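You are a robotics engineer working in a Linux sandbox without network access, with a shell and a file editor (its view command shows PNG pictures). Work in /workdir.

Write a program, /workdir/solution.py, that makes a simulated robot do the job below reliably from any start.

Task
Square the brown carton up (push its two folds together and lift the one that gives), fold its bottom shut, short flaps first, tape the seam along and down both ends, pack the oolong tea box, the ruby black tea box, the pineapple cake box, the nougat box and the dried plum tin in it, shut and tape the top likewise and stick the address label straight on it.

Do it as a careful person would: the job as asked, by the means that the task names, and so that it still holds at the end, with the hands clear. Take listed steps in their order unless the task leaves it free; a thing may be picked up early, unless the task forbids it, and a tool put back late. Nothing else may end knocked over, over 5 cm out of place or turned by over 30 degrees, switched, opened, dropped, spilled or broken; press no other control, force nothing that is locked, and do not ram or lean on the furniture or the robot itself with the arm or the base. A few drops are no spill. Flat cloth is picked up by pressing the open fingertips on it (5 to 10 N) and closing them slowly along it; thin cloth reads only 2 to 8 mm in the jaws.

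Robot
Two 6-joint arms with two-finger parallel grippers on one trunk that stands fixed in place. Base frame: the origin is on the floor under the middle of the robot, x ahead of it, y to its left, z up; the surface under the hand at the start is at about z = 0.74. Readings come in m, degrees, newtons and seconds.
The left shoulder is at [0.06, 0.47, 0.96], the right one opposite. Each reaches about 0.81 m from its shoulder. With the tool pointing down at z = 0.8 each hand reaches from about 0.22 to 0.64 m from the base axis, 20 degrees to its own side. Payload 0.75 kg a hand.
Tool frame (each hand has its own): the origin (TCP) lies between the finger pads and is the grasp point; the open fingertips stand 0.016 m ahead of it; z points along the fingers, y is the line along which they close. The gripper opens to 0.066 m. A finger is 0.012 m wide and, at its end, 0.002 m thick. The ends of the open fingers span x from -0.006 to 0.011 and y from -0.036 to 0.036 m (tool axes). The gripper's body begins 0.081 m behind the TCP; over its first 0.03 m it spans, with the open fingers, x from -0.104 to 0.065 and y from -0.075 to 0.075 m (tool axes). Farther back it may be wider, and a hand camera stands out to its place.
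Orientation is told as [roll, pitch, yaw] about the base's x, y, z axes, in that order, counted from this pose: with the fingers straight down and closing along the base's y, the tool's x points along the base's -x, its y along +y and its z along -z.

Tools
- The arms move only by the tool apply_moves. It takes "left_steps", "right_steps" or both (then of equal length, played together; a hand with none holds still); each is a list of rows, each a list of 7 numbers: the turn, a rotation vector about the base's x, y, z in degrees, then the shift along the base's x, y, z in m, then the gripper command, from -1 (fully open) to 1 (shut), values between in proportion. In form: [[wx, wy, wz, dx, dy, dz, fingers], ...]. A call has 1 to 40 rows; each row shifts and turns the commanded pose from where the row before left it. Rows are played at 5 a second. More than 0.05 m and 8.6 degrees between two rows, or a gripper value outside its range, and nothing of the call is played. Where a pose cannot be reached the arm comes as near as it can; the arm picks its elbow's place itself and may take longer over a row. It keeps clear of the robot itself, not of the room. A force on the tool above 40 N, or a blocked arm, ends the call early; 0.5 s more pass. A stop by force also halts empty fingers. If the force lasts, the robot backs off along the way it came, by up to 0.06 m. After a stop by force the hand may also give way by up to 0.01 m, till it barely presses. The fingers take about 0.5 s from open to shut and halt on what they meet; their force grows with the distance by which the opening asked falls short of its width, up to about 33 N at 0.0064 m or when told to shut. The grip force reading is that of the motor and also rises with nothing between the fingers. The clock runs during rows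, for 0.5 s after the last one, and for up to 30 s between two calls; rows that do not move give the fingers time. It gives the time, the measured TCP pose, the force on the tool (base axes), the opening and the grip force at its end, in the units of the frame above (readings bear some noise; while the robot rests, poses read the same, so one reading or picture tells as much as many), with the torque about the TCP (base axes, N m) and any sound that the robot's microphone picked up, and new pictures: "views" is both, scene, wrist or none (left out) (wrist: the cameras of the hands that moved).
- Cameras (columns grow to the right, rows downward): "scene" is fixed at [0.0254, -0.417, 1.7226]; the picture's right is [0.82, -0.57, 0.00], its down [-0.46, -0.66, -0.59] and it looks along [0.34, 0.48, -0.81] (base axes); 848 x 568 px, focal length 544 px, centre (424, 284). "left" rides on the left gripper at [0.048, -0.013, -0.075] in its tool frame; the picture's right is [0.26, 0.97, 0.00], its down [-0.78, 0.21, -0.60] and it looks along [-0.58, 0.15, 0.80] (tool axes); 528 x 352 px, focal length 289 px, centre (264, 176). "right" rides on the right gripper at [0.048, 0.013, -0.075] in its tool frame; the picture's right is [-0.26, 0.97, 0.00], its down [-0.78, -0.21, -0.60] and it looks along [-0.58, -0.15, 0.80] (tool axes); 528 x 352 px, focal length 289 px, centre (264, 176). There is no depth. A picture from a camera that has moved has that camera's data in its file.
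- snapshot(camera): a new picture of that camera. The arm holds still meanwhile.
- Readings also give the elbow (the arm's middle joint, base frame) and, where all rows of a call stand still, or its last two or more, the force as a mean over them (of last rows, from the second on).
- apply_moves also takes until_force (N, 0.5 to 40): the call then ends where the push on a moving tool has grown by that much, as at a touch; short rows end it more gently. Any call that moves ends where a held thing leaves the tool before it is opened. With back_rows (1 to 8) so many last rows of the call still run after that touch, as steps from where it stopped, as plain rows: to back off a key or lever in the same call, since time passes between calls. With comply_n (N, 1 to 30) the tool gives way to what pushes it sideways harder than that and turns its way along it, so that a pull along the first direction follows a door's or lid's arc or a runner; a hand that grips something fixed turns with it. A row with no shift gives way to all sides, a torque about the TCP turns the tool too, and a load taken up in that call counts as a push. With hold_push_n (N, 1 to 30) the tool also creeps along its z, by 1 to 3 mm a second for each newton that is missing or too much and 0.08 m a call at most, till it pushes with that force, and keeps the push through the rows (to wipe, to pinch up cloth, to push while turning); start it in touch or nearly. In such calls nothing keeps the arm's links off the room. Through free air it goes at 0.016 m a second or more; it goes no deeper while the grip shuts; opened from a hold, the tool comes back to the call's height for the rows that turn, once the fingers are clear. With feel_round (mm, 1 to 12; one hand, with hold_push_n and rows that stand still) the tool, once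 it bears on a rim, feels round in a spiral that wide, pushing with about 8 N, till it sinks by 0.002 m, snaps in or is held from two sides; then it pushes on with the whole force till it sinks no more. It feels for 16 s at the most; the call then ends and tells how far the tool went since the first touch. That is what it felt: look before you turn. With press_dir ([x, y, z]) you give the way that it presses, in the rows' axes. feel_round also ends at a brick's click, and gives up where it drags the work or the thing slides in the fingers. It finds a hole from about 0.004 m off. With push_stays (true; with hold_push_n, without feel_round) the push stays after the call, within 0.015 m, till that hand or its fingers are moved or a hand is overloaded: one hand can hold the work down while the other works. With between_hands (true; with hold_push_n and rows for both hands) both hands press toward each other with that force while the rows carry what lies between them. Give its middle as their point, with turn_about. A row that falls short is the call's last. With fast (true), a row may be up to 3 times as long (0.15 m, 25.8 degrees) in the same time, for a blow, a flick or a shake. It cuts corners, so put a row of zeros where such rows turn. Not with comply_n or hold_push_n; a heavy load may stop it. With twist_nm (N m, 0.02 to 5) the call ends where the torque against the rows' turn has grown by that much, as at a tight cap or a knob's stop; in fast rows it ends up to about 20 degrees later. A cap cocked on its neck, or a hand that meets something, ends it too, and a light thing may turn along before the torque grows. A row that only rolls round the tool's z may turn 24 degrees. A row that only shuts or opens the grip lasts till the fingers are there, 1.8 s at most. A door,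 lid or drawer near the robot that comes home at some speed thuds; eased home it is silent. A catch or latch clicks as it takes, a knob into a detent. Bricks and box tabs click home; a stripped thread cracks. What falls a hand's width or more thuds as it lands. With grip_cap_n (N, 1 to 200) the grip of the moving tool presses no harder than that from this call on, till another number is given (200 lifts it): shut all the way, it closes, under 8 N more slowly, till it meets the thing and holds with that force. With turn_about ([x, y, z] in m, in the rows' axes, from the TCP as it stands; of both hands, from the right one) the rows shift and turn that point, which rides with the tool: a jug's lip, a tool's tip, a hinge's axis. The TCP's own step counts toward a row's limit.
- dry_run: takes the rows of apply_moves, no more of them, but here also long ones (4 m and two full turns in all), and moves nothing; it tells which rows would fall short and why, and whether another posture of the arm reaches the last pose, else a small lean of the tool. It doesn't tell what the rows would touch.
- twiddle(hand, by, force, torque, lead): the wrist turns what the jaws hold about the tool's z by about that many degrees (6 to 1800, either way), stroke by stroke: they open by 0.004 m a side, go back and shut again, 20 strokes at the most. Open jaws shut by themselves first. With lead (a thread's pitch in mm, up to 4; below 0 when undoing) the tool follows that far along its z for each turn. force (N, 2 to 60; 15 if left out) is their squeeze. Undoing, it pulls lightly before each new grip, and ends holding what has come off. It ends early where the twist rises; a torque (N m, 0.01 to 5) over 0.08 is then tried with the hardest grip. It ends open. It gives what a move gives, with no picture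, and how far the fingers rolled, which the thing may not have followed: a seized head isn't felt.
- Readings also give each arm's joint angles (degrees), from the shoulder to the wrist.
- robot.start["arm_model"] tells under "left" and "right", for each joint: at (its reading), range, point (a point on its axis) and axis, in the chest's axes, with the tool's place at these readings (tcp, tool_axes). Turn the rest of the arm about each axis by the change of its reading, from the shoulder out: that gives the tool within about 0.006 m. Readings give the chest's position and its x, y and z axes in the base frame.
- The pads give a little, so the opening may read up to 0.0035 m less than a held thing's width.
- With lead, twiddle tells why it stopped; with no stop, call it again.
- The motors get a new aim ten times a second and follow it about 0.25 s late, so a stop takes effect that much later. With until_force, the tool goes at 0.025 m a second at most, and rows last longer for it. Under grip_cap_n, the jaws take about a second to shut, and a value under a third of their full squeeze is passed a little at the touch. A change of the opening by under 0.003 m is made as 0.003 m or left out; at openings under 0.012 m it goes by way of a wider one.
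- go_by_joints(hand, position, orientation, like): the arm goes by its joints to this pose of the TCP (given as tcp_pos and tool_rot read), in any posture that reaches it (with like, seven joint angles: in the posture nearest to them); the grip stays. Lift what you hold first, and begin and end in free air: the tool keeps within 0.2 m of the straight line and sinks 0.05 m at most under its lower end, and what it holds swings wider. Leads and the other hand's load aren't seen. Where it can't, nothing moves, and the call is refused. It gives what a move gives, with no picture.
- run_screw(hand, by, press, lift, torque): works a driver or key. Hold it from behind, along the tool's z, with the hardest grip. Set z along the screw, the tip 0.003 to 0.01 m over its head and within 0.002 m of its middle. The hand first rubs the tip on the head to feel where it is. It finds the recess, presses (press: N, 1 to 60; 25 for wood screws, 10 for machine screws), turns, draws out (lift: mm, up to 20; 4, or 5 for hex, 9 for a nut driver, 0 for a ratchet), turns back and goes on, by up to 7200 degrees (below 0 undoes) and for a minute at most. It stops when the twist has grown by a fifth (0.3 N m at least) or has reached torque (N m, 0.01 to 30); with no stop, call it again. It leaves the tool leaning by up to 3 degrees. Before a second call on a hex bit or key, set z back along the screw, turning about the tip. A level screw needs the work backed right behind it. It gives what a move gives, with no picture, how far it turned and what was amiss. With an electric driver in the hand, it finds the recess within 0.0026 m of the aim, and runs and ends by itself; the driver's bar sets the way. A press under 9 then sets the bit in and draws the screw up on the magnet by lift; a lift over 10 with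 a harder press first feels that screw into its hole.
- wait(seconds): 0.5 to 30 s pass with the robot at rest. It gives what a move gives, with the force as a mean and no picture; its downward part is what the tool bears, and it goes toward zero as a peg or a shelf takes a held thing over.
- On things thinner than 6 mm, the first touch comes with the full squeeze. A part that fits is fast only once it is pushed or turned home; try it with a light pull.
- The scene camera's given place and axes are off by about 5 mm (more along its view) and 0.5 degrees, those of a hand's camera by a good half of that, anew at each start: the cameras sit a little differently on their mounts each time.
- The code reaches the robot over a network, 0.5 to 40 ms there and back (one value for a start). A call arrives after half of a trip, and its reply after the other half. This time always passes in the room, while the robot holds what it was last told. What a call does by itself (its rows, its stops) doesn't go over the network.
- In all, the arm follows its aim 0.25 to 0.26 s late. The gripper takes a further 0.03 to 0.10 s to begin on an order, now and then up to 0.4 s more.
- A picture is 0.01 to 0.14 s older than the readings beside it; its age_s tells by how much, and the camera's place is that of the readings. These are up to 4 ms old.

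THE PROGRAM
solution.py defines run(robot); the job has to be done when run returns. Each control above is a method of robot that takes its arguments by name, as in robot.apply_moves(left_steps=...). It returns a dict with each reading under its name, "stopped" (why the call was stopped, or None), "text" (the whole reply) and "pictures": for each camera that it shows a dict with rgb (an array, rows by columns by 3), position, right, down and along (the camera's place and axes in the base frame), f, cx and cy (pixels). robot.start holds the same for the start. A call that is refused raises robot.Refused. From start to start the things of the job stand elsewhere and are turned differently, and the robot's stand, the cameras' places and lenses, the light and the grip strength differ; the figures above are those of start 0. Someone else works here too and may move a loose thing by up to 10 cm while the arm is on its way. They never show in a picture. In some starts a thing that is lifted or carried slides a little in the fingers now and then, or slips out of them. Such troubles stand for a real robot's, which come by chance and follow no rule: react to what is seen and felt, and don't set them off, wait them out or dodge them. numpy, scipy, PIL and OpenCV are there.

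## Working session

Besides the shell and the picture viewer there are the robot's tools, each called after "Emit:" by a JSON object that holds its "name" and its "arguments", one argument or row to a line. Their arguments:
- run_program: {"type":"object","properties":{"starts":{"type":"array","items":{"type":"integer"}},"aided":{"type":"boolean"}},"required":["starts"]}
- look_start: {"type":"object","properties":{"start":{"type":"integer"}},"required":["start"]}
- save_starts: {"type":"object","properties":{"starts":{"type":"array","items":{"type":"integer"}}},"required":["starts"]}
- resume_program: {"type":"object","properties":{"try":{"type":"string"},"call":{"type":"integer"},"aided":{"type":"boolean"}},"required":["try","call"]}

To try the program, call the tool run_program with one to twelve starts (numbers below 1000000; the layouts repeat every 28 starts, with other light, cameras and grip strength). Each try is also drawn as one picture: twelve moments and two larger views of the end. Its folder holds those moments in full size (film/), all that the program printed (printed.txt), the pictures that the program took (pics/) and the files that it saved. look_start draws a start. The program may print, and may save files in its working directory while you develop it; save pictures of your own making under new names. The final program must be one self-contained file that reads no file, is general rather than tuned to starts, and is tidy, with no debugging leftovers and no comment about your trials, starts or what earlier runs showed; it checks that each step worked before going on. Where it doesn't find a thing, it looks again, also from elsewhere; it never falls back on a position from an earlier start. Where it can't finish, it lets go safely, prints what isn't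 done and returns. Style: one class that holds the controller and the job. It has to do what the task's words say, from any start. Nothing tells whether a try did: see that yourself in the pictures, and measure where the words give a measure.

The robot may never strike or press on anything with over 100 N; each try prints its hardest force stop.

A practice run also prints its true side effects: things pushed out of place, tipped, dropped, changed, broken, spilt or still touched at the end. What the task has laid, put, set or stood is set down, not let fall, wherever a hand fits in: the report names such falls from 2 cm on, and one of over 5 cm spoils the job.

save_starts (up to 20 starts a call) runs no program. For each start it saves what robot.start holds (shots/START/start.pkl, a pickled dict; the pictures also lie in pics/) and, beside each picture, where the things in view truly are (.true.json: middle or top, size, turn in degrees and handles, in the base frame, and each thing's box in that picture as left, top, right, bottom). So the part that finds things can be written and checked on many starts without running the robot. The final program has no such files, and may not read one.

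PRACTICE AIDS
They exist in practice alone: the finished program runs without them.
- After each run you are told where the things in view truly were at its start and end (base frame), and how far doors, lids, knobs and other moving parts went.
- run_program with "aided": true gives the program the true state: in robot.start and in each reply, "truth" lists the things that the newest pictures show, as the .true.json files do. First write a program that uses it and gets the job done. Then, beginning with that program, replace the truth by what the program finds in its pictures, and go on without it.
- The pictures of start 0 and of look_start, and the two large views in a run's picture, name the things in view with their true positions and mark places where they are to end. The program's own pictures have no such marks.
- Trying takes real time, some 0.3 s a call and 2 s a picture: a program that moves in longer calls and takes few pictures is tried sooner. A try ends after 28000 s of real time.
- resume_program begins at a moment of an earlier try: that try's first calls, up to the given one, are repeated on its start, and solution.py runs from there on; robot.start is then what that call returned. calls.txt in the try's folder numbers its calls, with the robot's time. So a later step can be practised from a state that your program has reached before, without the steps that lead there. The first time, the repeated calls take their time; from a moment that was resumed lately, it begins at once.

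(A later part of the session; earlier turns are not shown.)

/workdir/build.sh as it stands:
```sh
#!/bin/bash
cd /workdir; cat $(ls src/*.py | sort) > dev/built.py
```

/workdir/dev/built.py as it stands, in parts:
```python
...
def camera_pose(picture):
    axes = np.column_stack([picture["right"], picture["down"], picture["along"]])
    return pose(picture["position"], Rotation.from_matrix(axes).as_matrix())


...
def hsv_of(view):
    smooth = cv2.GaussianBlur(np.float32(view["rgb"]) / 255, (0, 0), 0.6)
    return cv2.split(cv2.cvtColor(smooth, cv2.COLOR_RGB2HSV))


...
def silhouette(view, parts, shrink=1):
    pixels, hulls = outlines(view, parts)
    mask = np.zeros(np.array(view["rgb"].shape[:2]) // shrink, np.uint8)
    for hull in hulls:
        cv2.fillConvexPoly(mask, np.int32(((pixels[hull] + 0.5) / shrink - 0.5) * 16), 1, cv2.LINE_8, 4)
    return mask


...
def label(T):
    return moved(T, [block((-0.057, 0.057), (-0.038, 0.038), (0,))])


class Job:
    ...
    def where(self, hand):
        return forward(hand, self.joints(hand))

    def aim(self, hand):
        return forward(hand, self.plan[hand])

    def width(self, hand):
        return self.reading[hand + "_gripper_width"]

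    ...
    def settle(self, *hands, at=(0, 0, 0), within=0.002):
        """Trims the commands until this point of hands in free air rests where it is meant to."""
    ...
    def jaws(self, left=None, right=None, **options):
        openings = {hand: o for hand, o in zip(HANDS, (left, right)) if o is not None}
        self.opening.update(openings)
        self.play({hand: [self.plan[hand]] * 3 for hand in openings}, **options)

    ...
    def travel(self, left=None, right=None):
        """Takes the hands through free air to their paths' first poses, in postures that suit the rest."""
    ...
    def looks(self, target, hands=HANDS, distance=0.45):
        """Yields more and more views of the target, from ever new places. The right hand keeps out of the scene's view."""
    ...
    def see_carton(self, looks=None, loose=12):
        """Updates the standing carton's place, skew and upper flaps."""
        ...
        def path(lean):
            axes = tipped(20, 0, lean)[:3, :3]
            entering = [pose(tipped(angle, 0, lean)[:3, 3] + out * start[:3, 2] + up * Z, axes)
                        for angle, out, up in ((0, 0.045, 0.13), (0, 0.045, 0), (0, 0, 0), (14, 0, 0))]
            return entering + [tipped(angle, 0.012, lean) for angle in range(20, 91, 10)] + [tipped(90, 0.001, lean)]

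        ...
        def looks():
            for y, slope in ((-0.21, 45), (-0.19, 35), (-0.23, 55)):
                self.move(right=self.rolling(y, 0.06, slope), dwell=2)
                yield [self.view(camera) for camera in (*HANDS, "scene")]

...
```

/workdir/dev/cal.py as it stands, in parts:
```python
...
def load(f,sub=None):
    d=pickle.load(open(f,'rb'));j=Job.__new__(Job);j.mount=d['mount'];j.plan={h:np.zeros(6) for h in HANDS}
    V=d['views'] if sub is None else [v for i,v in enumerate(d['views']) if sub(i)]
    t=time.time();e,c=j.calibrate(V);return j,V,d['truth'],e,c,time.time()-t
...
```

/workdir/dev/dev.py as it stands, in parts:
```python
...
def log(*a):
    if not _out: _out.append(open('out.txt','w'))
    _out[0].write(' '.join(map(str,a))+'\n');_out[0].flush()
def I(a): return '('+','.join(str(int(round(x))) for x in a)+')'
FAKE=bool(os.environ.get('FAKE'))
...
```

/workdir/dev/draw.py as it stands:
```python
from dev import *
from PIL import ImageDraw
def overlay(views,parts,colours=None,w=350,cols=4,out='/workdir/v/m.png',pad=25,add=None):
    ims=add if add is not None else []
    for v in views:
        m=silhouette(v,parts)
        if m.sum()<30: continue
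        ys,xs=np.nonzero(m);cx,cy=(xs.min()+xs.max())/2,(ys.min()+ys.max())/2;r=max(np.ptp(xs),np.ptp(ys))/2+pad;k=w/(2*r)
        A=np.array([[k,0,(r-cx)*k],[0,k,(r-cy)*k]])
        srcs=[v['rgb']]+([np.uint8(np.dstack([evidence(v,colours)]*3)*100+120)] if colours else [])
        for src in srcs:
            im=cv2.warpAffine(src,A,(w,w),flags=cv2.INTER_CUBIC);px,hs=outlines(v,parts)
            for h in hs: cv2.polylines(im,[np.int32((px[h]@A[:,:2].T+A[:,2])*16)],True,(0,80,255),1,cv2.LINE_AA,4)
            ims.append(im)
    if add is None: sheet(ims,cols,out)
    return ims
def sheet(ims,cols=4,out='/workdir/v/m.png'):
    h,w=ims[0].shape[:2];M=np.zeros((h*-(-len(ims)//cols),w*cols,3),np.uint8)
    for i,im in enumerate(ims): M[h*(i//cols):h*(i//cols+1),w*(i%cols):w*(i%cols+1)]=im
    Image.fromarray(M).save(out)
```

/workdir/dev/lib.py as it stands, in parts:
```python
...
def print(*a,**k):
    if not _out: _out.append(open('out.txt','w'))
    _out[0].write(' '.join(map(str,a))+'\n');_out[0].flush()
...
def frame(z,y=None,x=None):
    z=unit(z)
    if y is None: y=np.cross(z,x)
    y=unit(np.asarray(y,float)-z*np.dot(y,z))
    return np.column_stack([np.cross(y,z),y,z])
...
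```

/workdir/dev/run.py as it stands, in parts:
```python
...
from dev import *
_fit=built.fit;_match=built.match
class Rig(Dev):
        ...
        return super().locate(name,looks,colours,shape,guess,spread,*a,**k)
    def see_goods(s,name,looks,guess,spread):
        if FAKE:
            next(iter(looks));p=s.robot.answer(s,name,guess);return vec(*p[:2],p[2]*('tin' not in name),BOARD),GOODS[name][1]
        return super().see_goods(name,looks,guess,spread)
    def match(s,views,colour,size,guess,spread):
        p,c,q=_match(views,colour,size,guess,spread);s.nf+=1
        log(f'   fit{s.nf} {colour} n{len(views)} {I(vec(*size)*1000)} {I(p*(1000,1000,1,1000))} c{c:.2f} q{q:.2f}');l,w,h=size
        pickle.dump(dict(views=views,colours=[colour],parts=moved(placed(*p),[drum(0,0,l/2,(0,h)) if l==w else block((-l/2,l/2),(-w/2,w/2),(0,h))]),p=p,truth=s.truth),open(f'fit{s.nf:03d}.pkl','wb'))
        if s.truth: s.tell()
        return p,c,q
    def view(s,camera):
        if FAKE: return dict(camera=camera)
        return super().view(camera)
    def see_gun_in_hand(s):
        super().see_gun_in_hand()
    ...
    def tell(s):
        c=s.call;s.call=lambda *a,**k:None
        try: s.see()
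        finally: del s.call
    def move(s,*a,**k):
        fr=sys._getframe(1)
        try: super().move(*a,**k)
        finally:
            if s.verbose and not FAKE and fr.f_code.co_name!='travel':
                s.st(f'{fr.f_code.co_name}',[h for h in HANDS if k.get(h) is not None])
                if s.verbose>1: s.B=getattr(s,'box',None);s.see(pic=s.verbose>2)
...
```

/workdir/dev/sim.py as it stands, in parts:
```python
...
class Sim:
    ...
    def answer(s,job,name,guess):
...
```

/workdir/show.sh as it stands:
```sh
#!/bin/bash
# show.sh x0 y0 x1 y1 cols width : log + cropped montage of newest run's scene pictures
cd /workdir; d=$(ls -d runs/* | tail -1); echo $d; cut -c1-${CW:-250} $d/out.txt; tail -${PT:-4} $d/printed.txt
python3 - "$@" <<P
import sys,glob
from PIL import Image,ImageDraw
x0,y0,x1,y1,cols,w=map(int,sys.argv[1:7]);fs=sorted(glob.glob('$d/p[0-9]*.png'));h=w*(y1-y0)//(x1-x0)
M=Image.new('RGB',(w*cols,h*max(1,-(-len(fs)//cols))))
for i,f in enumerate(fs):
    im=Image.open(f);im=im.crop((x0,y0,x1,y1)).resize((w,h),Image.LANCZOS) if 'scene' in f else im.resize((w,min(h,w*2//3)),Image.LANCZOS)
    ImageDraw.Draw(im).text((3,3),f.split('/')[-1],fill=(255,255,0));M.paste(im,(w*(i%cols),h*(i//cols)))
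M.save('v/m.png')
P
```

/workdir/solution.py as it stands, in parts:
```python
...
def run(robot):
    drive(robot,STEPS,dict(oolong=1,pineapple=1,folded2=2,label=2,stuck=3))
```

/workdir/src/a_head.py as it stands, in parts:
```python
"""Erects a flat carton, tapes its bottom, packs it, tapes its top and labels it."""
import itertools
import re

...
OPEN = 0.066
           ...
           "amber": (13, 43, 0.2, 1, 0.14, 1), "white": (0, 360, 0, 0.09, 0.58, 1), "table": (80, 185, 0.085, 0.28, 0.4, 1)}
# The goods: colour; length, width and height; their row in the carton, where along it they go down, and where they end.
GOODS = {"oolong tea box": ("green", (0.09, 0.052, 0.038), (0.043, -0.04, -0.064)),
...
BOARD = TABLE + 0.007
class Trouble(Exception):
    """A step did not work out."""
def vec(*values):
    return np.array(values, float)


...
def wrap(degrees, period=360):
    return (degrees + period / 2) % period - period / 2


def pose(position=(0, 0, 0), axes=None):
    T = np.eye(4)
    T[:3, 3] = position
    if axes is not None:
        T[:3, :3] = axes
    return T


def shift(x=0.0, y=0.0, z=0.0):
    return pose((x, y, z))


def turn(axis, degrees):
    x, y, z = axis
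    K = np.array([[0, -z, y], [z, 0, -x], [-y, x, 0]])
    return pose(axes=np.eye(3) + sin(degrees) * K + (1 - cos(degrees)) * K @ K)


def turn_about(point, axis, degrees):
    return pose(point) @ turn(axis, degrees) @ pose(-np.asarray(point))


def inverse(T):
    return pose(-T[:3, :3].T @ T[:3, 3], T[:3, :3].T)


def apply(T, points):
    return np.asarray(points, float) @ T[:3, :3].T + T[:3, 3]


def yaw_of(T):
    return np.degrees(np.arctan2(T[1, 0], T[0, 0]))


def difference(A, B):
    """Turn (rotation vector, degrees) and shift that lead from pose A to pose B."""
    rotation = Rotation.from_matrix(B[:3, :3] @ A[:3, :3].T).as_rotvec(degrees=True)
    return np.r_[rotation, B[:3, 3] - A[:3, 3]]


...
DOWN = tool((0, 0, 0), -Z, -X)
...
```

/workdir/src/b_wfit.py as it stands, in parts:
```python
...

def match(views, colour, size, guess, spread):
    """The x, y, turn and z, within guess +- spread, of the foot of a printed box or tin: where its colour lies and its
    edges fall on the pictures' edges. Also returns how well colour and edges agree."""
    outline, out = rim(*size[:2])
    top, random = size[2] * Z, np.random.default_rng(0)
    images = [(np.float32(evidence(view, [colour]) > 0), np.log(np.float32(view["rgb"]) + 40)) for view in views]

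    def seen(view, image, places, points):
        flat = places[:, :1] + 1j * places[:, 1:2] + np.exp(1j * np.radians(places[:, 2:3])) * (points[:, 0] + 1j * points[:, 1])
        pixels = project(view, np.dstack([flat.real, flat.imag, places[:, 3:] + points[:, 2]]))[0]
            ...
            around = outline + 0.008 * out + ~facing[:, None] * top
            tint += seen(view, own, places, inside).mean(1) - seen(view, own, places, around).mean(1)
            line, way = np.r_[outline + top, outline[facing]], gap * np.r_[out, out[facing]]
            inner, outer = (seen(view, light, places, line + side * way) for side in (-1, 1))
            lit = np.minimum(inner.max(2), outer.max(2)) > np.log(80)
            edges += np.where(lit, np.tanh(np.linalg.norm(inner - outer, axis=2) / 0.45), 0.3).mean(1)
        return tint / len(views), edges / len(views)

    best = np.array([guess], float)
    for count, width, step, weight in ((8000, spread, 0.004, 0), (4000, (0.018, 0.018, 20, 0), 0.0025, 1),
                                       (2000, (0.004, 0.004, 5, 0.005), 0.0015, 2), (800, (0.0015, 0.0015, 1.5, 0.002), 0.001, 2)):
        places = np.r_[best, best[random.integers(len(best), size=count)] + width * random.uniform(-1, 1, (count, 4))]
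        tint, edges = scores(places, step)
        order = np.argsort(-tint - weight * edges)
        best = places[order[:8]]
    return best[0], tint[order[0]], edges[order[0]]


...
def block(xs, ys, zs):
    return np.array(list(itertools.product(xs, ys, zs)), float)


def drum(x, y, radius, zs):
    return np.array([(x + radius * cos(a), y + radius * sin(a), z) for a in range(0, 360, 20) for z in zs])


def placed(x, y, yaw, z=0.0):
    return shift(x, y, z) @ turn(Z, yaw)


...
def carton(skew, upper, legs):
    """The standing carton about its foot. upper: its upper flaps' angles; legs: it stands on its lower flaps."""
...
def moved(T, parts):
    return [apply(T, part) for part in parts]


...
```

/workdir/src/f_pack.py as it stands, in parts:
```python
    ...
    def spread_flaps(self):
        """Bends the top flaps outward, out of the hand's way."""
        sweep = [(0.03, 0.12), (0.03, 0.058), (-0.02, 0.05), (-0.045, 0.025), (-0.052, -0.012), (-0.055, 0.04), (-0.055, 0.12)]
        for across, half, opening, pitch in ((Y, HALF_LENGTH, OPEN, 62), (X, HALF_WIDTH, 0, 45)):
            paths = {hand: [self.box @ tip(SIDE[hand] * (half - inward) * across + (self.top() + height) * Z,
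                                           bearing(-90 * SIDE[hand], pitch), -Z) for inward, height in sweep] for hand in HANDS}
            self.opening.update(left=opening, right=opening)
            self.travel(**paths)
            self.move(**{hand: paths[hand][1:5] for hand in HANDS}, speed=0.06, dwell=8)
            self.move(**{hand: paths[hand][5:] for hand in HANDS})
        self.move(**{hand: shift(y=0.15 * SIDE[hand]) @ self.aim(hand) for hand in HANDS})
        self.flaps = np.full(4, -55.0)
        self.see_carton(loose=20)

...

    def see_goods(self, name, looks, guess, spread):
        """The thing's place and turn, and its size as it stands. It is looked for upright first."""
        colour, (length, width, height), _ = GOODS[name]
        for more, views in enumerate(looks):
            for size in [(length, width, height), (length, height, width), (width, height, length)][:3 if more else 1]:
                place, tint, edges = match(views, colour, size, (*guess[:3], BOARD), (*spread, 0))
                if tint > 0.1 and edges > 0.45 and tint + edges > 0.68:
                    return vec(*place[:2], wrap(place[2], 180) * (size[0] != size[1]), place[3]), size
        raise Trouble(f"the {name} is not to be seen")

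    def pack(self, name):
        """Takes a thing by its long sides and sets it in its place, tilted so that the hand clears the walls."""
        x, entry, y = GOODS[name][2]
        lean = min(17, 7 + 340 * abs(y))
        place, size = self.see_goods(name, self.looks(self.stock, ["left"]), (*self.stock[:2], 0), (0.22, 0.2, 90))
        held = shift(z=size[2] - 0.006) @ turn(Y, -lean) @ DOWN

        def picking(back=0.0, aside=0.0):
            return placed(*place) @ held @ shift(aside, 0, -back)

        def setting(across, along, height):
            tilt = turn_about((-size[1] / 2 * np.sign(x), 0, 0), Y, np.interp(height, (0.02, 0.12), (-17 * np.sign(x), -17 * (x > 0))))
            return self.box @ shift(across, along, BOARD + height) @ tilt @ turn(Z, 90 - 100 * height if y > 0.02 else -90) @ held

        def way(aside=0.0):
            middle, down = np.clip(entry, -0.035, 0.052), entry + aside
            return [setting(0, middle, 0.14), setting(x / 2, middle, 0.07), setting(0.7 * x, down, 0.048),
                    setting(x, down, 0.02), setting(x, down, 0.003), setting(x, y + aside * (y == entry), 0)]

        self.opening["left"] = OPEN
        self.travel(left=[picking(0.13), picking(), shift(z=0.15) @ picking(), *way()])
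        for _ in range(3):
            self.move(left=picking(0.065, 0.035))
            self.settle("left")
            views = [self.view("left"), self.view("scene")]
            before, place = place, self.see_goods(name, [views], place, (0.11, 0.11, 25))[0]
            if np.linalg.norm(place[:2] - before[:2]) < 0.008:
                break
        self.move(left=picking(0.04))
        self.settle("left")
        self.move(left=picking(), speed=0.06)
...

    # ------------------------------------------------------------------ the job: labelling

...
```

View /workdir/runs/088_start0/film.png

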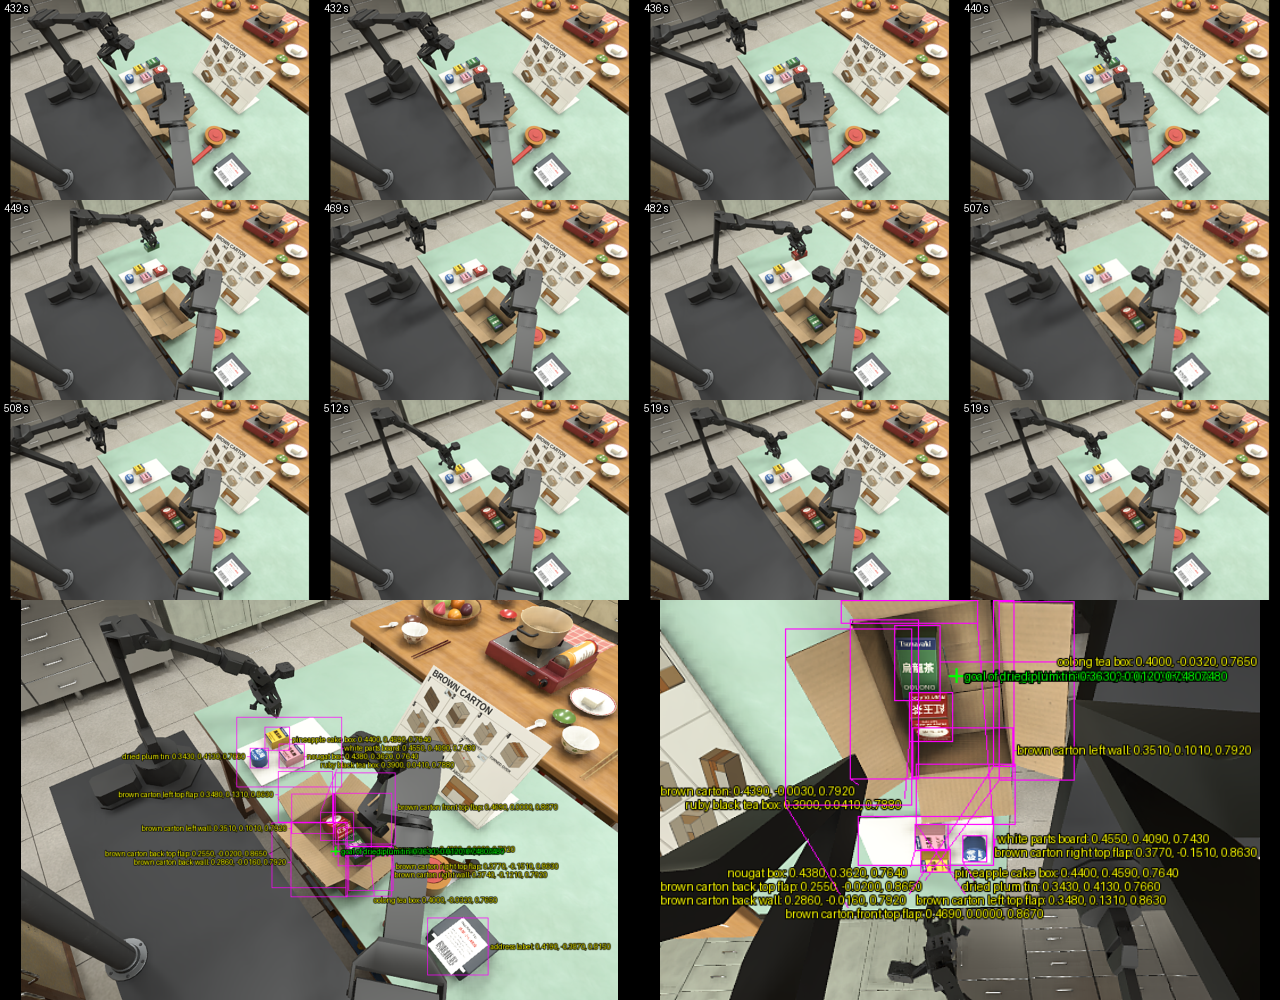

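```bash
cd /workdir && cat >> /tmp/sub.py <<'E'
def sub(f,a,b):
    t=open(f).read();assert t.count(a)==1,(f,a,t.count(a));open(f,'w').write(t.replace(a,b))
def between(f,a,z,b):
    t=open(f).read();assert t.count(a)==1,(f,a,t.count(a));i=t.index(a);j=t.index(z,i+1) if z else len(t);open(f,'w').write(t[:i]+b+t[j:])
E
cp /tmp/sub.py dev/sub.py; python3 - <<'E'
import sys;sys.path.insert(0,'dev')
from sub import *
between('src/a_head.py','# The goods: colour;','BOARD =','''# The goods: colour, length, width, height, and place in the carton.
GOODS = {"oolong tea box": ("green", (0.09, 0.052, 0.038), (0.043, -0.056)),
         "ruby black tea box": ("red", (0.09, 0.052, 0.038), (0.043, 0.054)),
         "pineapple cake box": ("yellow", (0.068, 0.052, 0.034), (-0.042, -0.07)),
         "nougat box": ("pink", (0.068, 0.052, 0.034), (-0.042, 0.006)),
         "dried plum tin": ("blue", (0.055, 0.055, 0.038), (-0.04, 0.075))}
''')
between('src/f_pack.py','    def see_goods(','    # ------------------------------------------------------------------ the job: labelling','''    def see_goods(self, name, looks, guess, spread):
        """The pose of the thing's foot, and its size as it stands. It is looked for upright first."""
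        colour, (length, width, height), _ = GOODS[name]
        for more, views in enumerate(looks):
            views = [dict(view, pose=inverse(guess) @ view["pose"]) for view in views]
            for size in [(length, width, height), (length, height, width), (width, height, length)][:3 if more else 1]:
                place, tint, edges = match(views, colour, size, spread)
                if tint > 0.1 and edges > 0.45 and tint + edges > 0.68:
                    return guess @ placed(*place[:2], wrap(place[2], 180) * (size[0] != size[1]), place[3]), size
        raise Trouble(f"the {name} is not to be seen")

    def pick(self, name, foot, size):
        """Lifts the thing by its long sides. Returns the hand's pose in the thing's frame."""
        held = shift(z=size[2] - 0.006) @ turn(Y, -min(17, 7 + 340 * abs(GOODS[name][2][1]))) @ DOWN
        self.opening["left"] = OPEN
        self.travel(left=[foot @ held @ shift(z=-0.13), foot @ held, shift(z=0.15) @ foot @ held, self.setting(name, 0, 0.14) @ held])
        for _ in range(3):
            self.move(left=foot @ held @ shift(0.035, 0, -0.065))
            self.settle("left")
            before, foot = foot, self.see_goods(name, [[self.view("left"), self.view("scene")]], foot, (0.11, 0.11, 25))[0]
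            foot[2, 3] = (foot[2, 3] + BOARD) / 2
            if np.linalg.norm(difference(before, foot)[3:]) < 0.008:
                break
        self.move(left=foot @ held @ shift(z=-0.04))
        self.settle("left")
        self.move(left=foot @ held, speed=0.06)
        self.jaws(left=0, grip_cap_n=16)
        if abs(self.width("left") - size[1]) > 0.007:
            raise Trouble(f"the fingers missed the {name}")
        self.move(left=shift(z=0.15) @ foot @ held)
        return held

    def setting(self, name, part, height, aside=0.0):
        """The thing's pose on this part of the way from the carton's middle to its place, tilted so that the hand clears the walls."""
        _, size, (x, y) = GOODS[name]
        along = np.interp(part, (0.4, 0.8), (np.clip(y, -0.035, 0.052), y + aside))
        tilt = turn_about((-size[1] / 2 * np.sign(x), 0, 0), Y, np.interp(height, (0.02, 0.12), (-17 * np.sign(x), -17 * (x > 0))))
        return self.box @ shift(part * x, along, BOARD + height) @ tilt @ turn(Z, 90 - 100 * height if y > 0.02 else -90)

    def set_down(self, name, held):
        self.move(left=self.setting(name, 0, 0.14) @ held, spin=35)
        self.settle("left")
        views = [self.view("right"), self.view("scene")]
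        self.see_carton([views], 4)
        with contextlib.suppress(Trouble):
            foot = self.see_goods(name, [views], self.where("left") @ inverse(held), (0.015, 0.015, 6))[0]
            held = inverse(foot) @ self.where("left")
        self.move(left=self.setting(name, 0.4, 0.07) @ held, speed=0.08)
        for aside in (0, 0.008, -0.008):
            self.move(left=[self.setting(name, *stop, aside) @ held for stop in ((0.8, 0.046), (1, 0.02), (1, 0))], speed=0.06)
            if difference(self.aim("left"), self.where("left"))[5] < 0.009:
                break
        self.jaws(left=self.width("left") + 0.009)
        self.move(left=[self.setting(name, *stop) @ held for stop in ((1, 0.02), (0.4, 0.07), (0, 0.14))], speed=0.08)

    def pack(self, name):
        around, spread, hands = self.stock, (0.22, 0.2, 90), ["left"]
        for _ in range(4):
            try:
                foot, size = self.see_goods(name, self.looks(around, hands), pose(around), spread)
                self.set_down(name, self.pick(name, foot, size))
                return
            except Trouble as trouble:
                print("trying again:", trouble)
                self.move(left=shift(z=0.93 - min(self.aim("left")[2, 3], 0.93)) @ self.aim("left"))
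        raise Trouble(f"the {name} is not packed")

''')
sub('src/a_head.py','import itertools\n','import contextlib\nimport itertools\n')
sub('src/b_wfit.py','def match(views, colour, size, guess, spread):','def match(views, colour, size, spread):')
sub('src/b_wfit.py','within guess +- spread, of the foot','within the spread, of the foot')
sub('src/b_wfit.py','best = np.array([guess], float)\n    for count, width, step, weight in ((8000, spread, 0.004, 0)','best = np.zeros((1, 4))\n    for count, width, step, weight in ((8000, (*spread, 0), 0.004, 0)')
between('dev/run.py','    def see_goods(','    def view(','''    def see_goods(s,name,looks,guess,spread):
        if FAKE:
            next(iter(looks))
            if spread[0]<.2: return guess.copy(),GOODS[name][1]
            p=s.robot.answer(s,name,guess);return placed(*p[:2],p[2]*('tin' not in name),BOARD),GOODS[name][1]
        s.frame=guess;T,size=super().see_goods(name,looks,guess,spread)
        log('     ->',I(apply(T,(0,0,size[2]/2))*1000),round(yaw_of(T)),'guess',I(apply(guess,(0,0,size[2]/2))*1000));return T,size
    def match(s,views,colour,size,spread):
        p,c,q=_match(views,colour,size,spread);s.nf+=1
        log(f'   fit{s.nf} {colour} n{len(views)} {I(vec(*size)*1000)} {I(p*(1000,1000,1,1000))} c{c:.2f} q{q:.2f}');l,w,h=size
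        pickle.dump(dict(views=views,colours=[colour],parts=moved(placed(*p),[drum(0,0,l/2,(0,h)) if l==w else block((-l/2,l/2),(-w/2,w/2),(0,h))]),p=p,truth=s.truth,frame=s.frame),open(f'fit{s.nf:03d}.pkl','wb'))
        if s.truth: s.tell()
        return p,c,q
''')
sub('src/f_pack.py','''        self.flaps = np.full(4, -55.0)
        self.see_carton(loose=20)''','''        self.flaps = np.full(4, -55.0)
        self.see_carton(loose=20)''')
sub('dev/run.py',"_fit=built.fit","built.print=lambda *a:log('#',*a)\n_fit=built.fit")
E
./build.sh; sed -i 's/dict(oolong=1,pineapple=1,/dict(/' solution.py; python3 dev/sim.py
```

```text
0 (0.47, 0.155, 0) 796s 319 calls {} [] 5 swings 
1 (0.42, 0.205, 0) 808s 324 calls {'see_lying_carton:787r': (4, '(49,36,35,6,101,-49)')} [] 7 swings 
2 (0.47, 0.205, 1) 803s 320 calls {} [] 5 swings 
3 (0.52, 0.155, 0) 800s 321 calls {'see_lying_carton:787r': (3, '(39,36,34,6,102,-49)')} [] 7 swings 
4 (0.52, 0.155, 1) 802s 321 calls {'see_lying_carton:787r': (3, '(39,36,34,6,102,-49)')} [] 7 swings 
5 (0.42, 0.055, 1) 795s 319 calls {} [] 7 swings 
6 (0.47, 0.005, 0) 794s 320 calls {} [] 8 swings 
7 (0.47, 0.005, 1) 789s 320 calls {} [] 8 swings 
8 (0.42, 0.105, 0) 798s 319 calls {} [] 7 swings 
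```

Emit:
{"name": "resume_program", "arguments": {
  "try": "086_start0",
  "call": 304,
  "aided": true
}}

```text
start 0: the program ran to its end; ended at 807 s after 241 calls; force stops 0; side effects: none; picture: runs/089_start0/film.png
truly, at the start (base frame, m): brown carton middle [0.47, 0.155, 0.742], turned -90.0 degrees; oolong tea box middle [0.555, 0.452, 0.766], turned -92.0 degrees; brown carton inside top [0.425, 0.155, 0.818], turned -90.0 degrees; ruby black tea box middle [0.551, 0.358, 0.766], turned -92.0 degrees; pineapple cake box middle [0.442, 0.456, 0.764], turned -92.0 degrees; nougat box middle [0.438, 0.362, 0.764], turned -92.0 degrees; dried plum tin middle [0.343, 0.413, 0.766], turned -92.0 degrees; address label middle [0.419, -0.387, 0.815], turned -91.0 degrees; label feeder middle [0.445, -0.388, 0.777], turned -91.0 degrees; white parts board middle [0.455, 0.409, 0.743], turned -92.0 degrees; brown carton left bottom flap middle [0.385, 0.19, 0.748], turned to 0.0 degrees (shut 90.0, open 0.0); brown carton front bottom flap middle [0.381, 0.155, 0.742], turned to 0.0 degrees (shut 90.0, open 0.0); brown carton left wall middle [0.47, 0.19, 0.748], turned to 2.0 degrees (shut 90.0, open 0.0); red tape gun middle [0.492, -0.218, 0.769], turned 3.0 degrees; brown carton left top flap middle [0.555, 0.19, 0.748], turned to 0.0 degrees (shut 90.0, open 0.0); brown carton front top flap middle [0.559, 0.155, 0.742], turned to 0.0 degrees (shut 90.0, open 0.0)
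truly, at the end (base frame, m): brown carton middle [0.453, 0.045, 0.792], turned -88.0 degrees; address label middle [0.419, -0.387, 0.815], turned -91.0 degrees; brown carton left top flap middle [0.373, 0.118, 0.839], turned to 90.0 degrees (shut 90.0, open 0.0); brown carton left wall middle [0.373, 0.156, 0.792], turned to 91.0 degrees (shut 90.0, open 0.0); brown carton back top flap middle [0.337, 0.045, 0.843], turned to 90.3 degrees (shut 90.0, open 0.0); brown carton back wall middle [0.299, 0.044, 0.792], turned to 89.0 degrees (shut 90.0, open 0.0); brown carton front top flap middle [0.415, 0.044, 0.843], turned to 89.9 degrees (shut 90.0, open 0.0); label feeder middle [0.445, -0.388, 0.777], turned -91.0 degrees; white parts board middle [0.455, 0.409, 0.743], turned -92.0 degrees; brown carton right top flap middle [0.379, -0.029, 0.839], turned to 90.0 degrees (shut 90.0, open 0.0); brown carton right wall middle [0.379, -0.067, 0.792], turned to 91.0 degrees (shut 90.0, open 0.0); red tape gun middle [0.481, -0.22, 0.769], turned 4.0 degrees
truly, parts that move: brown carton left bottom flap turns from 90 (shut) to 0 (open) degrees: 0 at the start, 0 to 89.9 on the way, 89.7 at the end; brown carton front bottom flap turns from 90 (shut) to 0 (open) degrees: 0 at the start, 0 to 90.2 on the way, 90 at the end; brown carton left wall turns from 90 (shut) to 0 (open) degrees: 2 at the start, 2 to 91.1 on the way, 91 at the end; brown carton left top flap turns from 90 (shut) to 0 (open) degrees: 0 at the start, -52.4 to 133.7 on the way, 90 at the end; brown carton front top flap turns from 90 (shut) to 0 (open) degrees: 0 at the start, -50.8 to 90 on the way, 89.9 at the end; brown carton right top flap turns from 90 (shut) to 0 (open) degrees: -51.8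 at the start, -51.8 to 133.8 on the way, 90 at the end; brown carton back top flap turns from 90 (shut) to 0 (open) degrees: -55.5 at the start, -55.5 to 90.3 on the way, 90.3 at the end; brown carton right wall turns from 90 (shut) to 0 (open) degrees: 91.1 at the start, 91 to 91.1 on the way, 91 at the end
```

```bash
cd /workdir && CW=200 ./show.sh 250 150 650 500 4 330
```

```text
runs/089_start0
   fit1 green n2 (90,52,38) (103,33,-4,-2) c0.37 q0.81
       carton(432,30,792,-91,90) Ktf=-56 ftf=-51 ltf=-52 rbf=90 rtf=-52 
     -> (563,448,764) -4 guess (460,415,766)
   fit2 green n2 (90,52,38) (0,0,1,-2) c0.33 q0.77
     -> (563,448,761) -3 guess (563,448,764)
   fit3 card n2 (358,33,-1,89,-57,-48,-55,-55) q0.45 sd(1,1,0,1,1,4,3,1)
       Kbf=90 fbf=90 tea(347,4,915,-180,17) 
   fit4 green n2 (90,52,38) (-7,3,-1,-5) c0.17 q0.36
SAVED oolong call 326
   fit5 red n2 (90,52,38) (98,-62,-3,-2) c0.31 q0.69
       tea(393,-15,766,180,0) 
     -> (558,353,764) -3 guess (460,415,766)
   fit6 red n2 (90,52,38) (1,-1,0,0) c0.36 q0.73
       lbf=90 
     -> (558,352,764) -3 guess (558,353,764)
   fit7 card n2 (359,33,-1,89,-58,-47,-55,-55) q0.45 sd(1,1,0,1,1,4,2,1)
       tea(350,86,911,-15,18) 
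   fit8 red n2 (90,52,38) (1,1,1,-6) c0.02 q0.50
SAVED ruby call 351
   fit9 yellow n2 (68,52,34) (-12,38,-3,-1) c0.45 q0.79
       carton(437,30,792,-92,90) tea(395,-15,766,179,0) tea(398,87,766,0,0) 
     -> (448,453,763) -3 guess (460,415,764)
   fit10 yellow n2 (68,52,34) (1,0,0,-1) c0.55 q0.77
     -> (449,452,762) -3 guess (448,453,763)
   fit11 card n2 (363,34,-3,89,-58,-47,-54,-54) q0.45 sd(1,1,0,0,1,4,3,1)
       cake(355,5,906,179,0) 
   fit12 yellow n2 (68,52,34) (-11,3,-1,-7) c0.33 q0.42
SAVED pineapple call 374
   fit13 pink n2 (68,52,34) (-16,-56,-2,-1) c0.68 q0.68
       tea(401,-17,766,176,0) cake(320,-28,764,178,0) 
     -> (444,359,763) -2 guess (460,415,764)
   fit14 pink n2 (68,52,34) (0,0,-1,-1) c0.59 q0.70
     -> (444,359,762) -2 guess (444,359,763)
   fit15 card n2 (363,34,-2,89,-58,-46,-53,-55) q0.57 sd(1,0,0,0,1,4,3,1)
       nougat(363,45,907,177,0) 
   fit16 pink n2 (68,52,34) (-6,2,-1,-2) c0.28 q0.44
SAVED nougat call 396
   fit17 blue n2 (55,55,38) (-110,-5,-31,-1) c0.61 q0.84
       nougat(324,46,763,177,3) tea(403,86,766,2,0) 
     -> (350,410,765) 0 guess (460,415,766)
   fit18 blue n2 (55,55,38) (1,0,0,-2) c0.56 q0.86
     -> (350,410,764) 0 guess (350,410,765)
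   fit19 card n2 (363,34,-2,89,-58,-45,-53,-55) q0.64 sd(0,0,0,0,1,4,3,1)
       tin(361,86,908,-18,1) 
   fit20 blue n2 (55,55,38) (4,-2,-3,-3) c0.28 q0.51
     -> (367,89,901) 74 guess (365,86,904)
SAVED dried call 418
SAVED short2 call 426
  swing right (44,20,146,-47,-63,11)
[428] 611s bend_flap r:(280,-59,900) e(-2,1,2) r(0,0,1) F(-4,-2,-2) w66 
       Ktf=-29 ltf=108 rtf=104 tin(327,105,766,-7,0) nougat(323,42,762,174,3) tea(405,87,766,2,0) 
[431] 615s bend_flap r:(320,-60,892) e(5,0,7) r(1,-1,0) F(1,2,5) w2 
       carton(439,30,792,-90,90) Ktf=33 tin(326,102,766,-5,0) nougat(324,39,762,175,3) tea(405,-18,766,177,0) cake(324,-32,764,179,0) tea(405,86,766,4,0) 
[433] 618s fold_long_flaps l:(420,178,945) e(2,-4,-2) r(0,0,0) F(5,-2,-1) w66 
       ltf=87 rtf=83 
[435] 620s fold_long_flaps r:(342,-61,858) e(5,0,5) r(1,-1,-1) F(-4,-5,6) w2 
       carton(436,28,792,-91,90) Ktf=73 ltf=89 rtf=88 nougat(321,38,762,175,3) tea(402,-19,766,177,0) cake(320,-32,764,178,0) tea(403,84,766,3,0) 
[438] 626s bend_flap l:(448,126,900) e(4,0,1) r(0,-1,0) F(7,-1,-2) w66 
       ftf=-31 
[441] 632s bend_flap l:(389,127,856) e(0,-2,5) r(-1,0,-1) F(-8,7,11) w2 
       carton(439,27,792,-92,90) ftf=76 tin(329,102,766,-7,0) nougat(325,39,762,174,3) tea(404,-20,766,176,0) cake(323,-32,764,177,0) tea(407,84,766,2,0) 
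[443] 634s fold_long_flaps l:(410,126,888) e(1,-2,1) r(0,-1,0) F(-2,-1,0) w2 
       ftf=38 
[446] 643s fold_long_flaps l:(467,101,900) e(1,-1,-4) r(0,0,0) F(-6,3,2) w40 
       ftf=30 
[448] 646s fold_long_flaps l:(369,105,877) e(3,-1,7) r(-1,-1,0) F(4,-2,8) w41 
       ftf=72 
[451] 650s fold_long_flaps r:(336,-133,853) e(1,-2,-1) r(0,0,0) F(3,3,-4) w7 
[453] 652s fold_long_flaps 
       Ktf=90 ftf=90 rtf=90 
  swing right (44,6,72,6,94,-54)
   fit21 card n2 (365,27,-2,92,89,86,93,90) q0.81 sd(0,1,0,1,3,5,2,12)
SAVED folded2 call 458
   fit22 red n2 (392,-252,4) q0.66 sd(1,0,0)
   fit23 red n2 (394,-251,4) q0.42 sd(1,0,0)
   fit24 red n3 (-32,-2,-15,-8) q0.31 sd(0,0,0,1)
   in hand (120,-39,207)
       GUN (-6,-218,892) phi=47 bank=0 skew=-0 | b=-30 p=-1.1 in(120,-36,210)
  [483] !! heard: rip
  [484] !! heard: rip
  [485] !! heard: rip, rip
  [486] !! heard: snap
   fit25 card n2 (364,-59,1,91,89,86,94,90) q0.73 sd(0,1,0,1,6,3,6,6)
       carton(438,-56,792,-89,90) GUN (3,-213,905) phi=45 bank=3 skew=2 | b=-30 p=-0.8 in(118,-35,212)
   fit26 red n3 (-29,0,-17,-2) q0.46 sd(0,0,0,0)
       GUN (7,-212,901) phi=46 bank=2 skew=1 | b=-30 p=-1.1 in(119,-36,211)
   in hand (116,-34,211)
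       GUN (7,-212,901) phi=46 bank=2 skew=1 | b=-30 p=-1.1 in(119,-36,211)
  [504] !! heard: rip
  [505] !! heard: rip, rip
  [507] !! heard: rip
  [508] !! heard: rip
  [509] !! heard: rip, rip
  [510] !! heard: rip, rip
  [511] !! heard: rip, rip
  [515] !! heard: rip
  [517] !! heard: rip
  [518] !! heard: rip
  [519] !! heard: rip, snap, rip
  [520] !! heard: snap
   fit27 card n2 (380,40,1,87,89,86,94,91) q0.66 sd(0,1,0,1,5,6,6,3)
       carton(453,45,792,-88,90) GUN (11,-234,887) phi=52 bank=2 skew=3 | b=-27 p=-6.5 in(109,-57,215)
   taped [1. 1. 1.]
SAVED taped2 call 532
   fit28 white n2 (416,-391,-2) q0.36 sd(0,0,1)
   fit29 white n2 (416,-391,-2) q0.36 sd(0,0,1)
   fit30 white n4 (416,-391,-2) q0.36 sd(0,0,0)
   fit31 white n4 (416,-391,-2) q0.36 sd(0,0,0)
   fit32 white n6 (416,-391,-2) q0.40 sd(0,0,0)
   fit33 white n6 (416,-391,-2) q0.40 sd(0,0,0)
FAILED label Trouble('the label is not to be seen') line [1329, 1319, 764]
```

```bash
cd /workdir && cat dev/vf.py; W=420 C=4 python3 dev/vf.py 089_start0 4 8 12 16 20 28; ls v
```

```text
"""vf.py run fitnumbers... [e] : overlays of saved fits"""
import sys,glob;sys.path.insert(0,'/workdir/dev')
from draw import *
d=glob.glob(f'/workdir/runs/{sys.argv[1]}*')[0];ims=[];ev='e' in sys.argv
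for n in [a for a in sys.argv[2:] if a.isdigit()]:
    f=pickle.load(open(f'{d}/fit{int(n):03d}.pkl','rb'));overlay(f['views'],f['parts'],f['colours'] if ev else None,add=ims,w=int(os.environ.get('W',330)),pad=int(os.environ.get('PAD',25)))
sheet(ims,int(os.environ.get('C',4)))
a.png
c.png
card.png
m.png
m0.png
m1.png
```

```bash
cd /workdir && cat dev/draw.py; ls -la v
```

```text
from dev import *
from PIL import ImageDraw
def overlay(views,parts,colours=None,w=350,cols=4,out='/workdir/v/m.png',pad=25,add=None):
    ims=add if add is not None else []
    for v in views:
        m=silhouette(v,parts)
        if m.sum()<30: continue
        ys,xs=np.nonzero(m);cx,cy=(xs.min()+xs.max())/2,(ys.min()+ys.max())/2;r=max(np.ptp(xs),np.ptp(ys))/2+pad;k=w/(2*r)
        A=np.array([[k,0,(r-cx)*k],[0,k,(r-cy)*k]])
        srcs=[v['rgb']]+([np.uint8(np.dstack([evidence(v,colours)]*3)*100+120)] if colours else [])
        for src in srcs:
            im=cv2.warpAffine(src,A,(w,w),flags=cv2.INTER_CUBIC);px,hs=outlines(v,parts)
            for h in hs: cv2.polylines(im,[np.int32((px[h]@A[:,:2].T+A[:,2])*16)],True,(0,80,255),1,cv2.LINE_AA,4)
            ims.append(im)
    if add is None: sheet(ims,cols,out)
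    return ims
def sheet(ims,cols=4,out='/workdir/v/m.png'):
    h,w=ims[0].shape[:2];M=np.zeros((h*-(-len(ims)//cols),w*cols,3),np.uint8)
    for i,im in enumerate(ims): M[h*(i//cols):h*(i//cols+1),w*(i%cols):w*(i%cols+1)]=im
    Image.fromarray(M).save(out)
total 11776
drwxr-xr-x 2 agent agent    4096 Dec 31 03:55 .
drwxr-xr-x 9 agent agent    4096 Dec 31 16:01 ..
-rw-r--r-- 1 agent agent  768500 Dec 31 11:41 a.png
-rw-r--r-- 1 agent agent  831989 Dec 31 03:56 c.png
-rw-r--r-- 1 agent agent 1184626 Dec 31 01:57 card.png
-rw-r--r-- 1 agent agent 1926567 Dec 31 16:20 m.png
-rw-r--r-- 1 agent agent 3651659 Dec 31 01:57 m0.png
-rw-r--r-- 1 agent agent 3670026 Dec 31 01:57 m1.png
```

View /workdir/v/m.png

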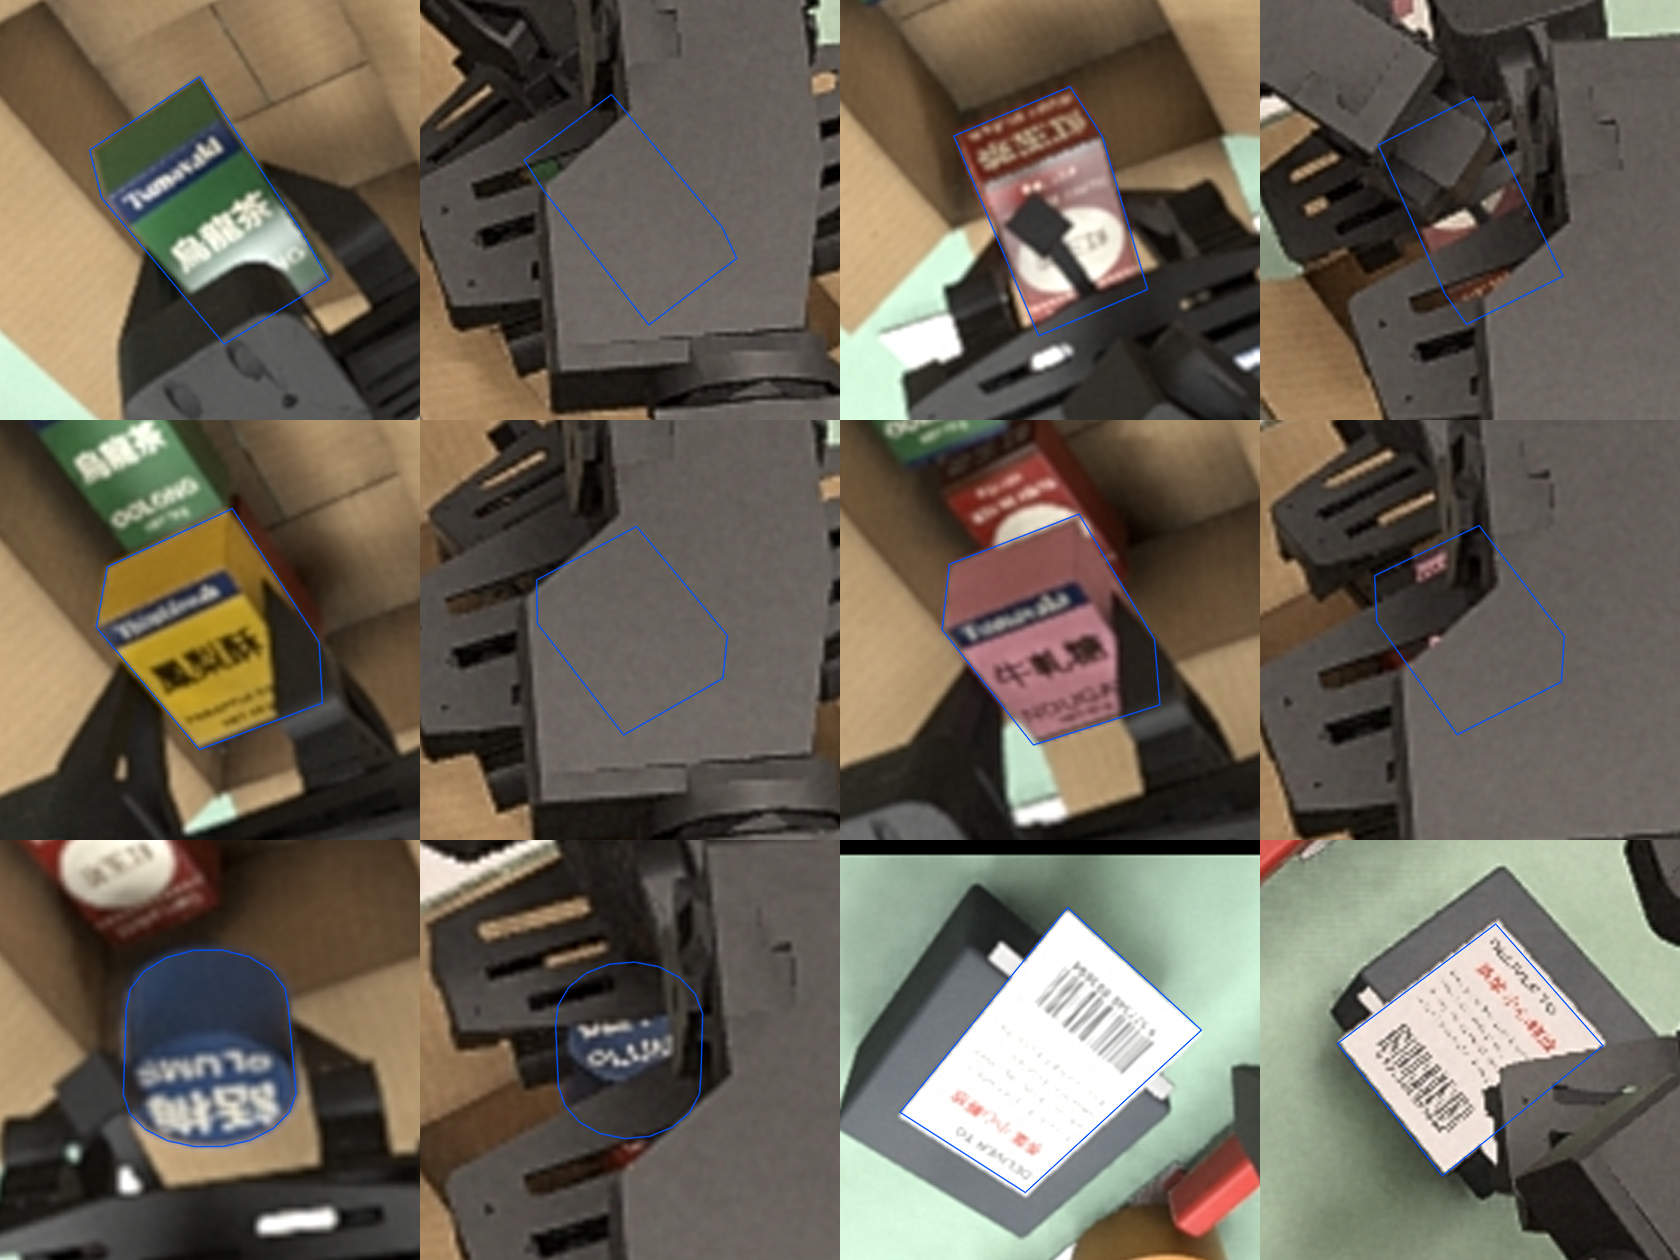

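```bash
cd /workdir && ls shots | wc -l; ls shots/0 shots/0/pics; cat > /tmp/t3.py <<'E'
import sys,pickle,glob,json;sys.path.insert(0,'/workdir/dev')
from built import *
for d in sorted(glob.glob('/workdir/shots/*'),key=lambda s:int(s.split('/')[-1])):
    st=pickle.load(open(d+'/start.pkl','rb'));o=d.split('/')[-1].ljust(3)
    for cam in('scene','right'):
        p=st['pictures'][cam];tr=json.load(open(glob.glob(d+f'/pics/*{cam}*.true.json')[0]))
        tr=tr if isinstance(tr,list) else tr.get('things',tr)
        t=[t for t in tr if t['name']=='address label']
        v=dict(rgb=p['rgb'],f=p['f'],pose=camera_pose(p),centre=vec(p['cx'],p['cy'])-.5)
        h,s,b=hsv_of(v);tb=(h>80)&(h<185)&(s>.06)&(s<.3)&(b>.4)
        o+=f' | {cam} table {np.median(h[tb]):.0f} {np.percentile(s[tb],10):.2f} {np.median(s[tb]):.2f} {np.median(b[tb]):.2f}'
        if not t: continue
        t=t[0];m=(silhouette(v,label(placed(*t['centre'][:2],t['yaw']+90,t['centre'][2])))>0)&(b>.55)
        if m.sum()>100:
            m&=b>np.percentile(b[m],50);o+=f' label {np.median(h[m]):.0f} {np.median(s[m]):.3f} {np.median(b[m]):.2f} n{m.sum()}' if m.any() else ' label saturated'
    print(o)
E
python3 /tmp/t3.py
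```

```text
28
shots/0:
pics
start.pkl

shots/0/pics:
000_left.json
000_left.png
000_left.true.json
000_right.json
000_right.png
000_right.true.json
000_scene.json
000_scene.png
000_scene.true.json
0   | scene table 95 0.13 0.14 0.78 label 22 0.098 0.94 n1501 | right table 132 0.13 0.14 0.96 label 130 0.001 1.00 n3355
1   | scene table 136 0.15 0.16 0.67 label 139 0.028 0.92 n1768 | right table 131 0.14 0.15 0.73 label 70 0.003 1.00 n401
2   | scene table 125 0.15 0.16 0.70 label 81 0.045 0.97 n826 | right table 122 0.14 0.15 0.64
3   | scene table 99 0.19 0.19 0.75 label 49 0.090 0.93 n61 | right table 124 0.13 0.14 0.80
4   | scene table 139 0.15 0.16 0.71 | right table 130 0.14 0.15 0.68
5   | scene table 141 0.12 0.16 0.80 label 167 0.001 1.00 n2319 | right table 134 0.14 0.15 0.66 label 45 0.020 0.92 n175
6   | scene table 149 0.09 0.15 0.68 label 192 0.009 0.96 n2363 | right table 162 0.17 0.18 0.73
7   | scene table 109 0.13 0.14 0.60 label 42 0.045 0.85 n849 | right table 109 0.14 0.15 0.57
8   | scene table 160 0.06 0.17 0.86 label 185 0.001 1.00 n1908 | right table 137 0.12 0.13 0.80 label 272 0.006 0.99 n65
9   | scene table 122 0.11 0.12 0.84 label 52 0.005 1.00 n1474 | right table 106 0.12 0.13 0.83
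10  | scene table 134 0.14 0.15 0.69 label 71 0.020 0.91 n303 | right table 130 0.14 0.15 0.69
11  | scene table 149 0.12 0.13 0.84 label 331 0.009 0.98 n792 | right table 170 0.14 0.15 0.83 label 207 0.025 1.00 n165
12  | scene table 130 0.13 0.14 0.80 label 57 0.003 1.00 n650 | right table 125 0.12 0.13 0.80
13  | scene table 138 0.15 0.16 0.71 | right table 133 0.14 0.15 0.72 label 89 0.008 0.98 n99
14  | scene table 130 0.16 0.17 0.73 label 120 0.021 0.95 n185 | right table 98 0.16 0.17 0.79
15  | scene table 92 0.16 0.17 0.77 label 55 0.030 1.00 n660 | right table 92 0.16 0.17 0.66
16  | scene table 97 0.14 0.14 0.71 label 32 0.053 0.92 n1312 | right table 114 0.11 0.11 0.67 label 20 0.015 0.96 n277
17  | scene table 149 0.14 0.15 0.76 label 175 0.002 0.99 n171 | right table 153 0.17 0.18 0.65
18  | scene table 110 0.11 0.11 0.80 | right table 146 0.14 0.15 0.80
19  | scene table 117 0.13 0.13 0.74 label 48 0.034 1.00 n1954 | right table 116 0.13 0.14 0.64 label 116 0.143 0.64 n162
20  | scene table 117 0.12 0.13 0.71 label 48 0.035 0.95 n421 | right table 105 0.14 0.14 0.84 label 60 0.002 1.00 n3677
21  | scene table 101 0.16 0.16 0.73 label 55 0.058 0.99 n428 | right table 100 0.14 0.15 0.63 label 32 0.058 0.94 n66
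22  | scene table 174 0.10 0.21 0.77 label 205 0.093 0.99 n1370 | right table 138 0.12 0.12 0.67
23  | scene table 140 0.08 0.13 0.99 label 119 0.000 1.00 n294 | right table 122 0.11 0.13 0.70 label 31 0.029 0.82 n141
24  | scene table 132 0.12 0.13 0.63 label 33 0.022 0.91 n308 | right table 140 0.12 0.13 0.71
25  | scene table 107 0.13 0.14 0.89 label 58 0.017 1.00 n1906 | right table 124 0.13 0.14 0.82 label 50 0.017 0.96 n239
26  | scene table 131 0.14 0.14 0.83 label 18 0.014 0.99 n819 | right table 123 0.13 0.13 0.80 label 22 0.046 0.99 n158
27  | scene table 119 0.10 0.11 0.86 label 341 0.014 0.98 n1357 | right table 120 0.11 0.13 0.79 label 54 0.017 0.97 n83
```

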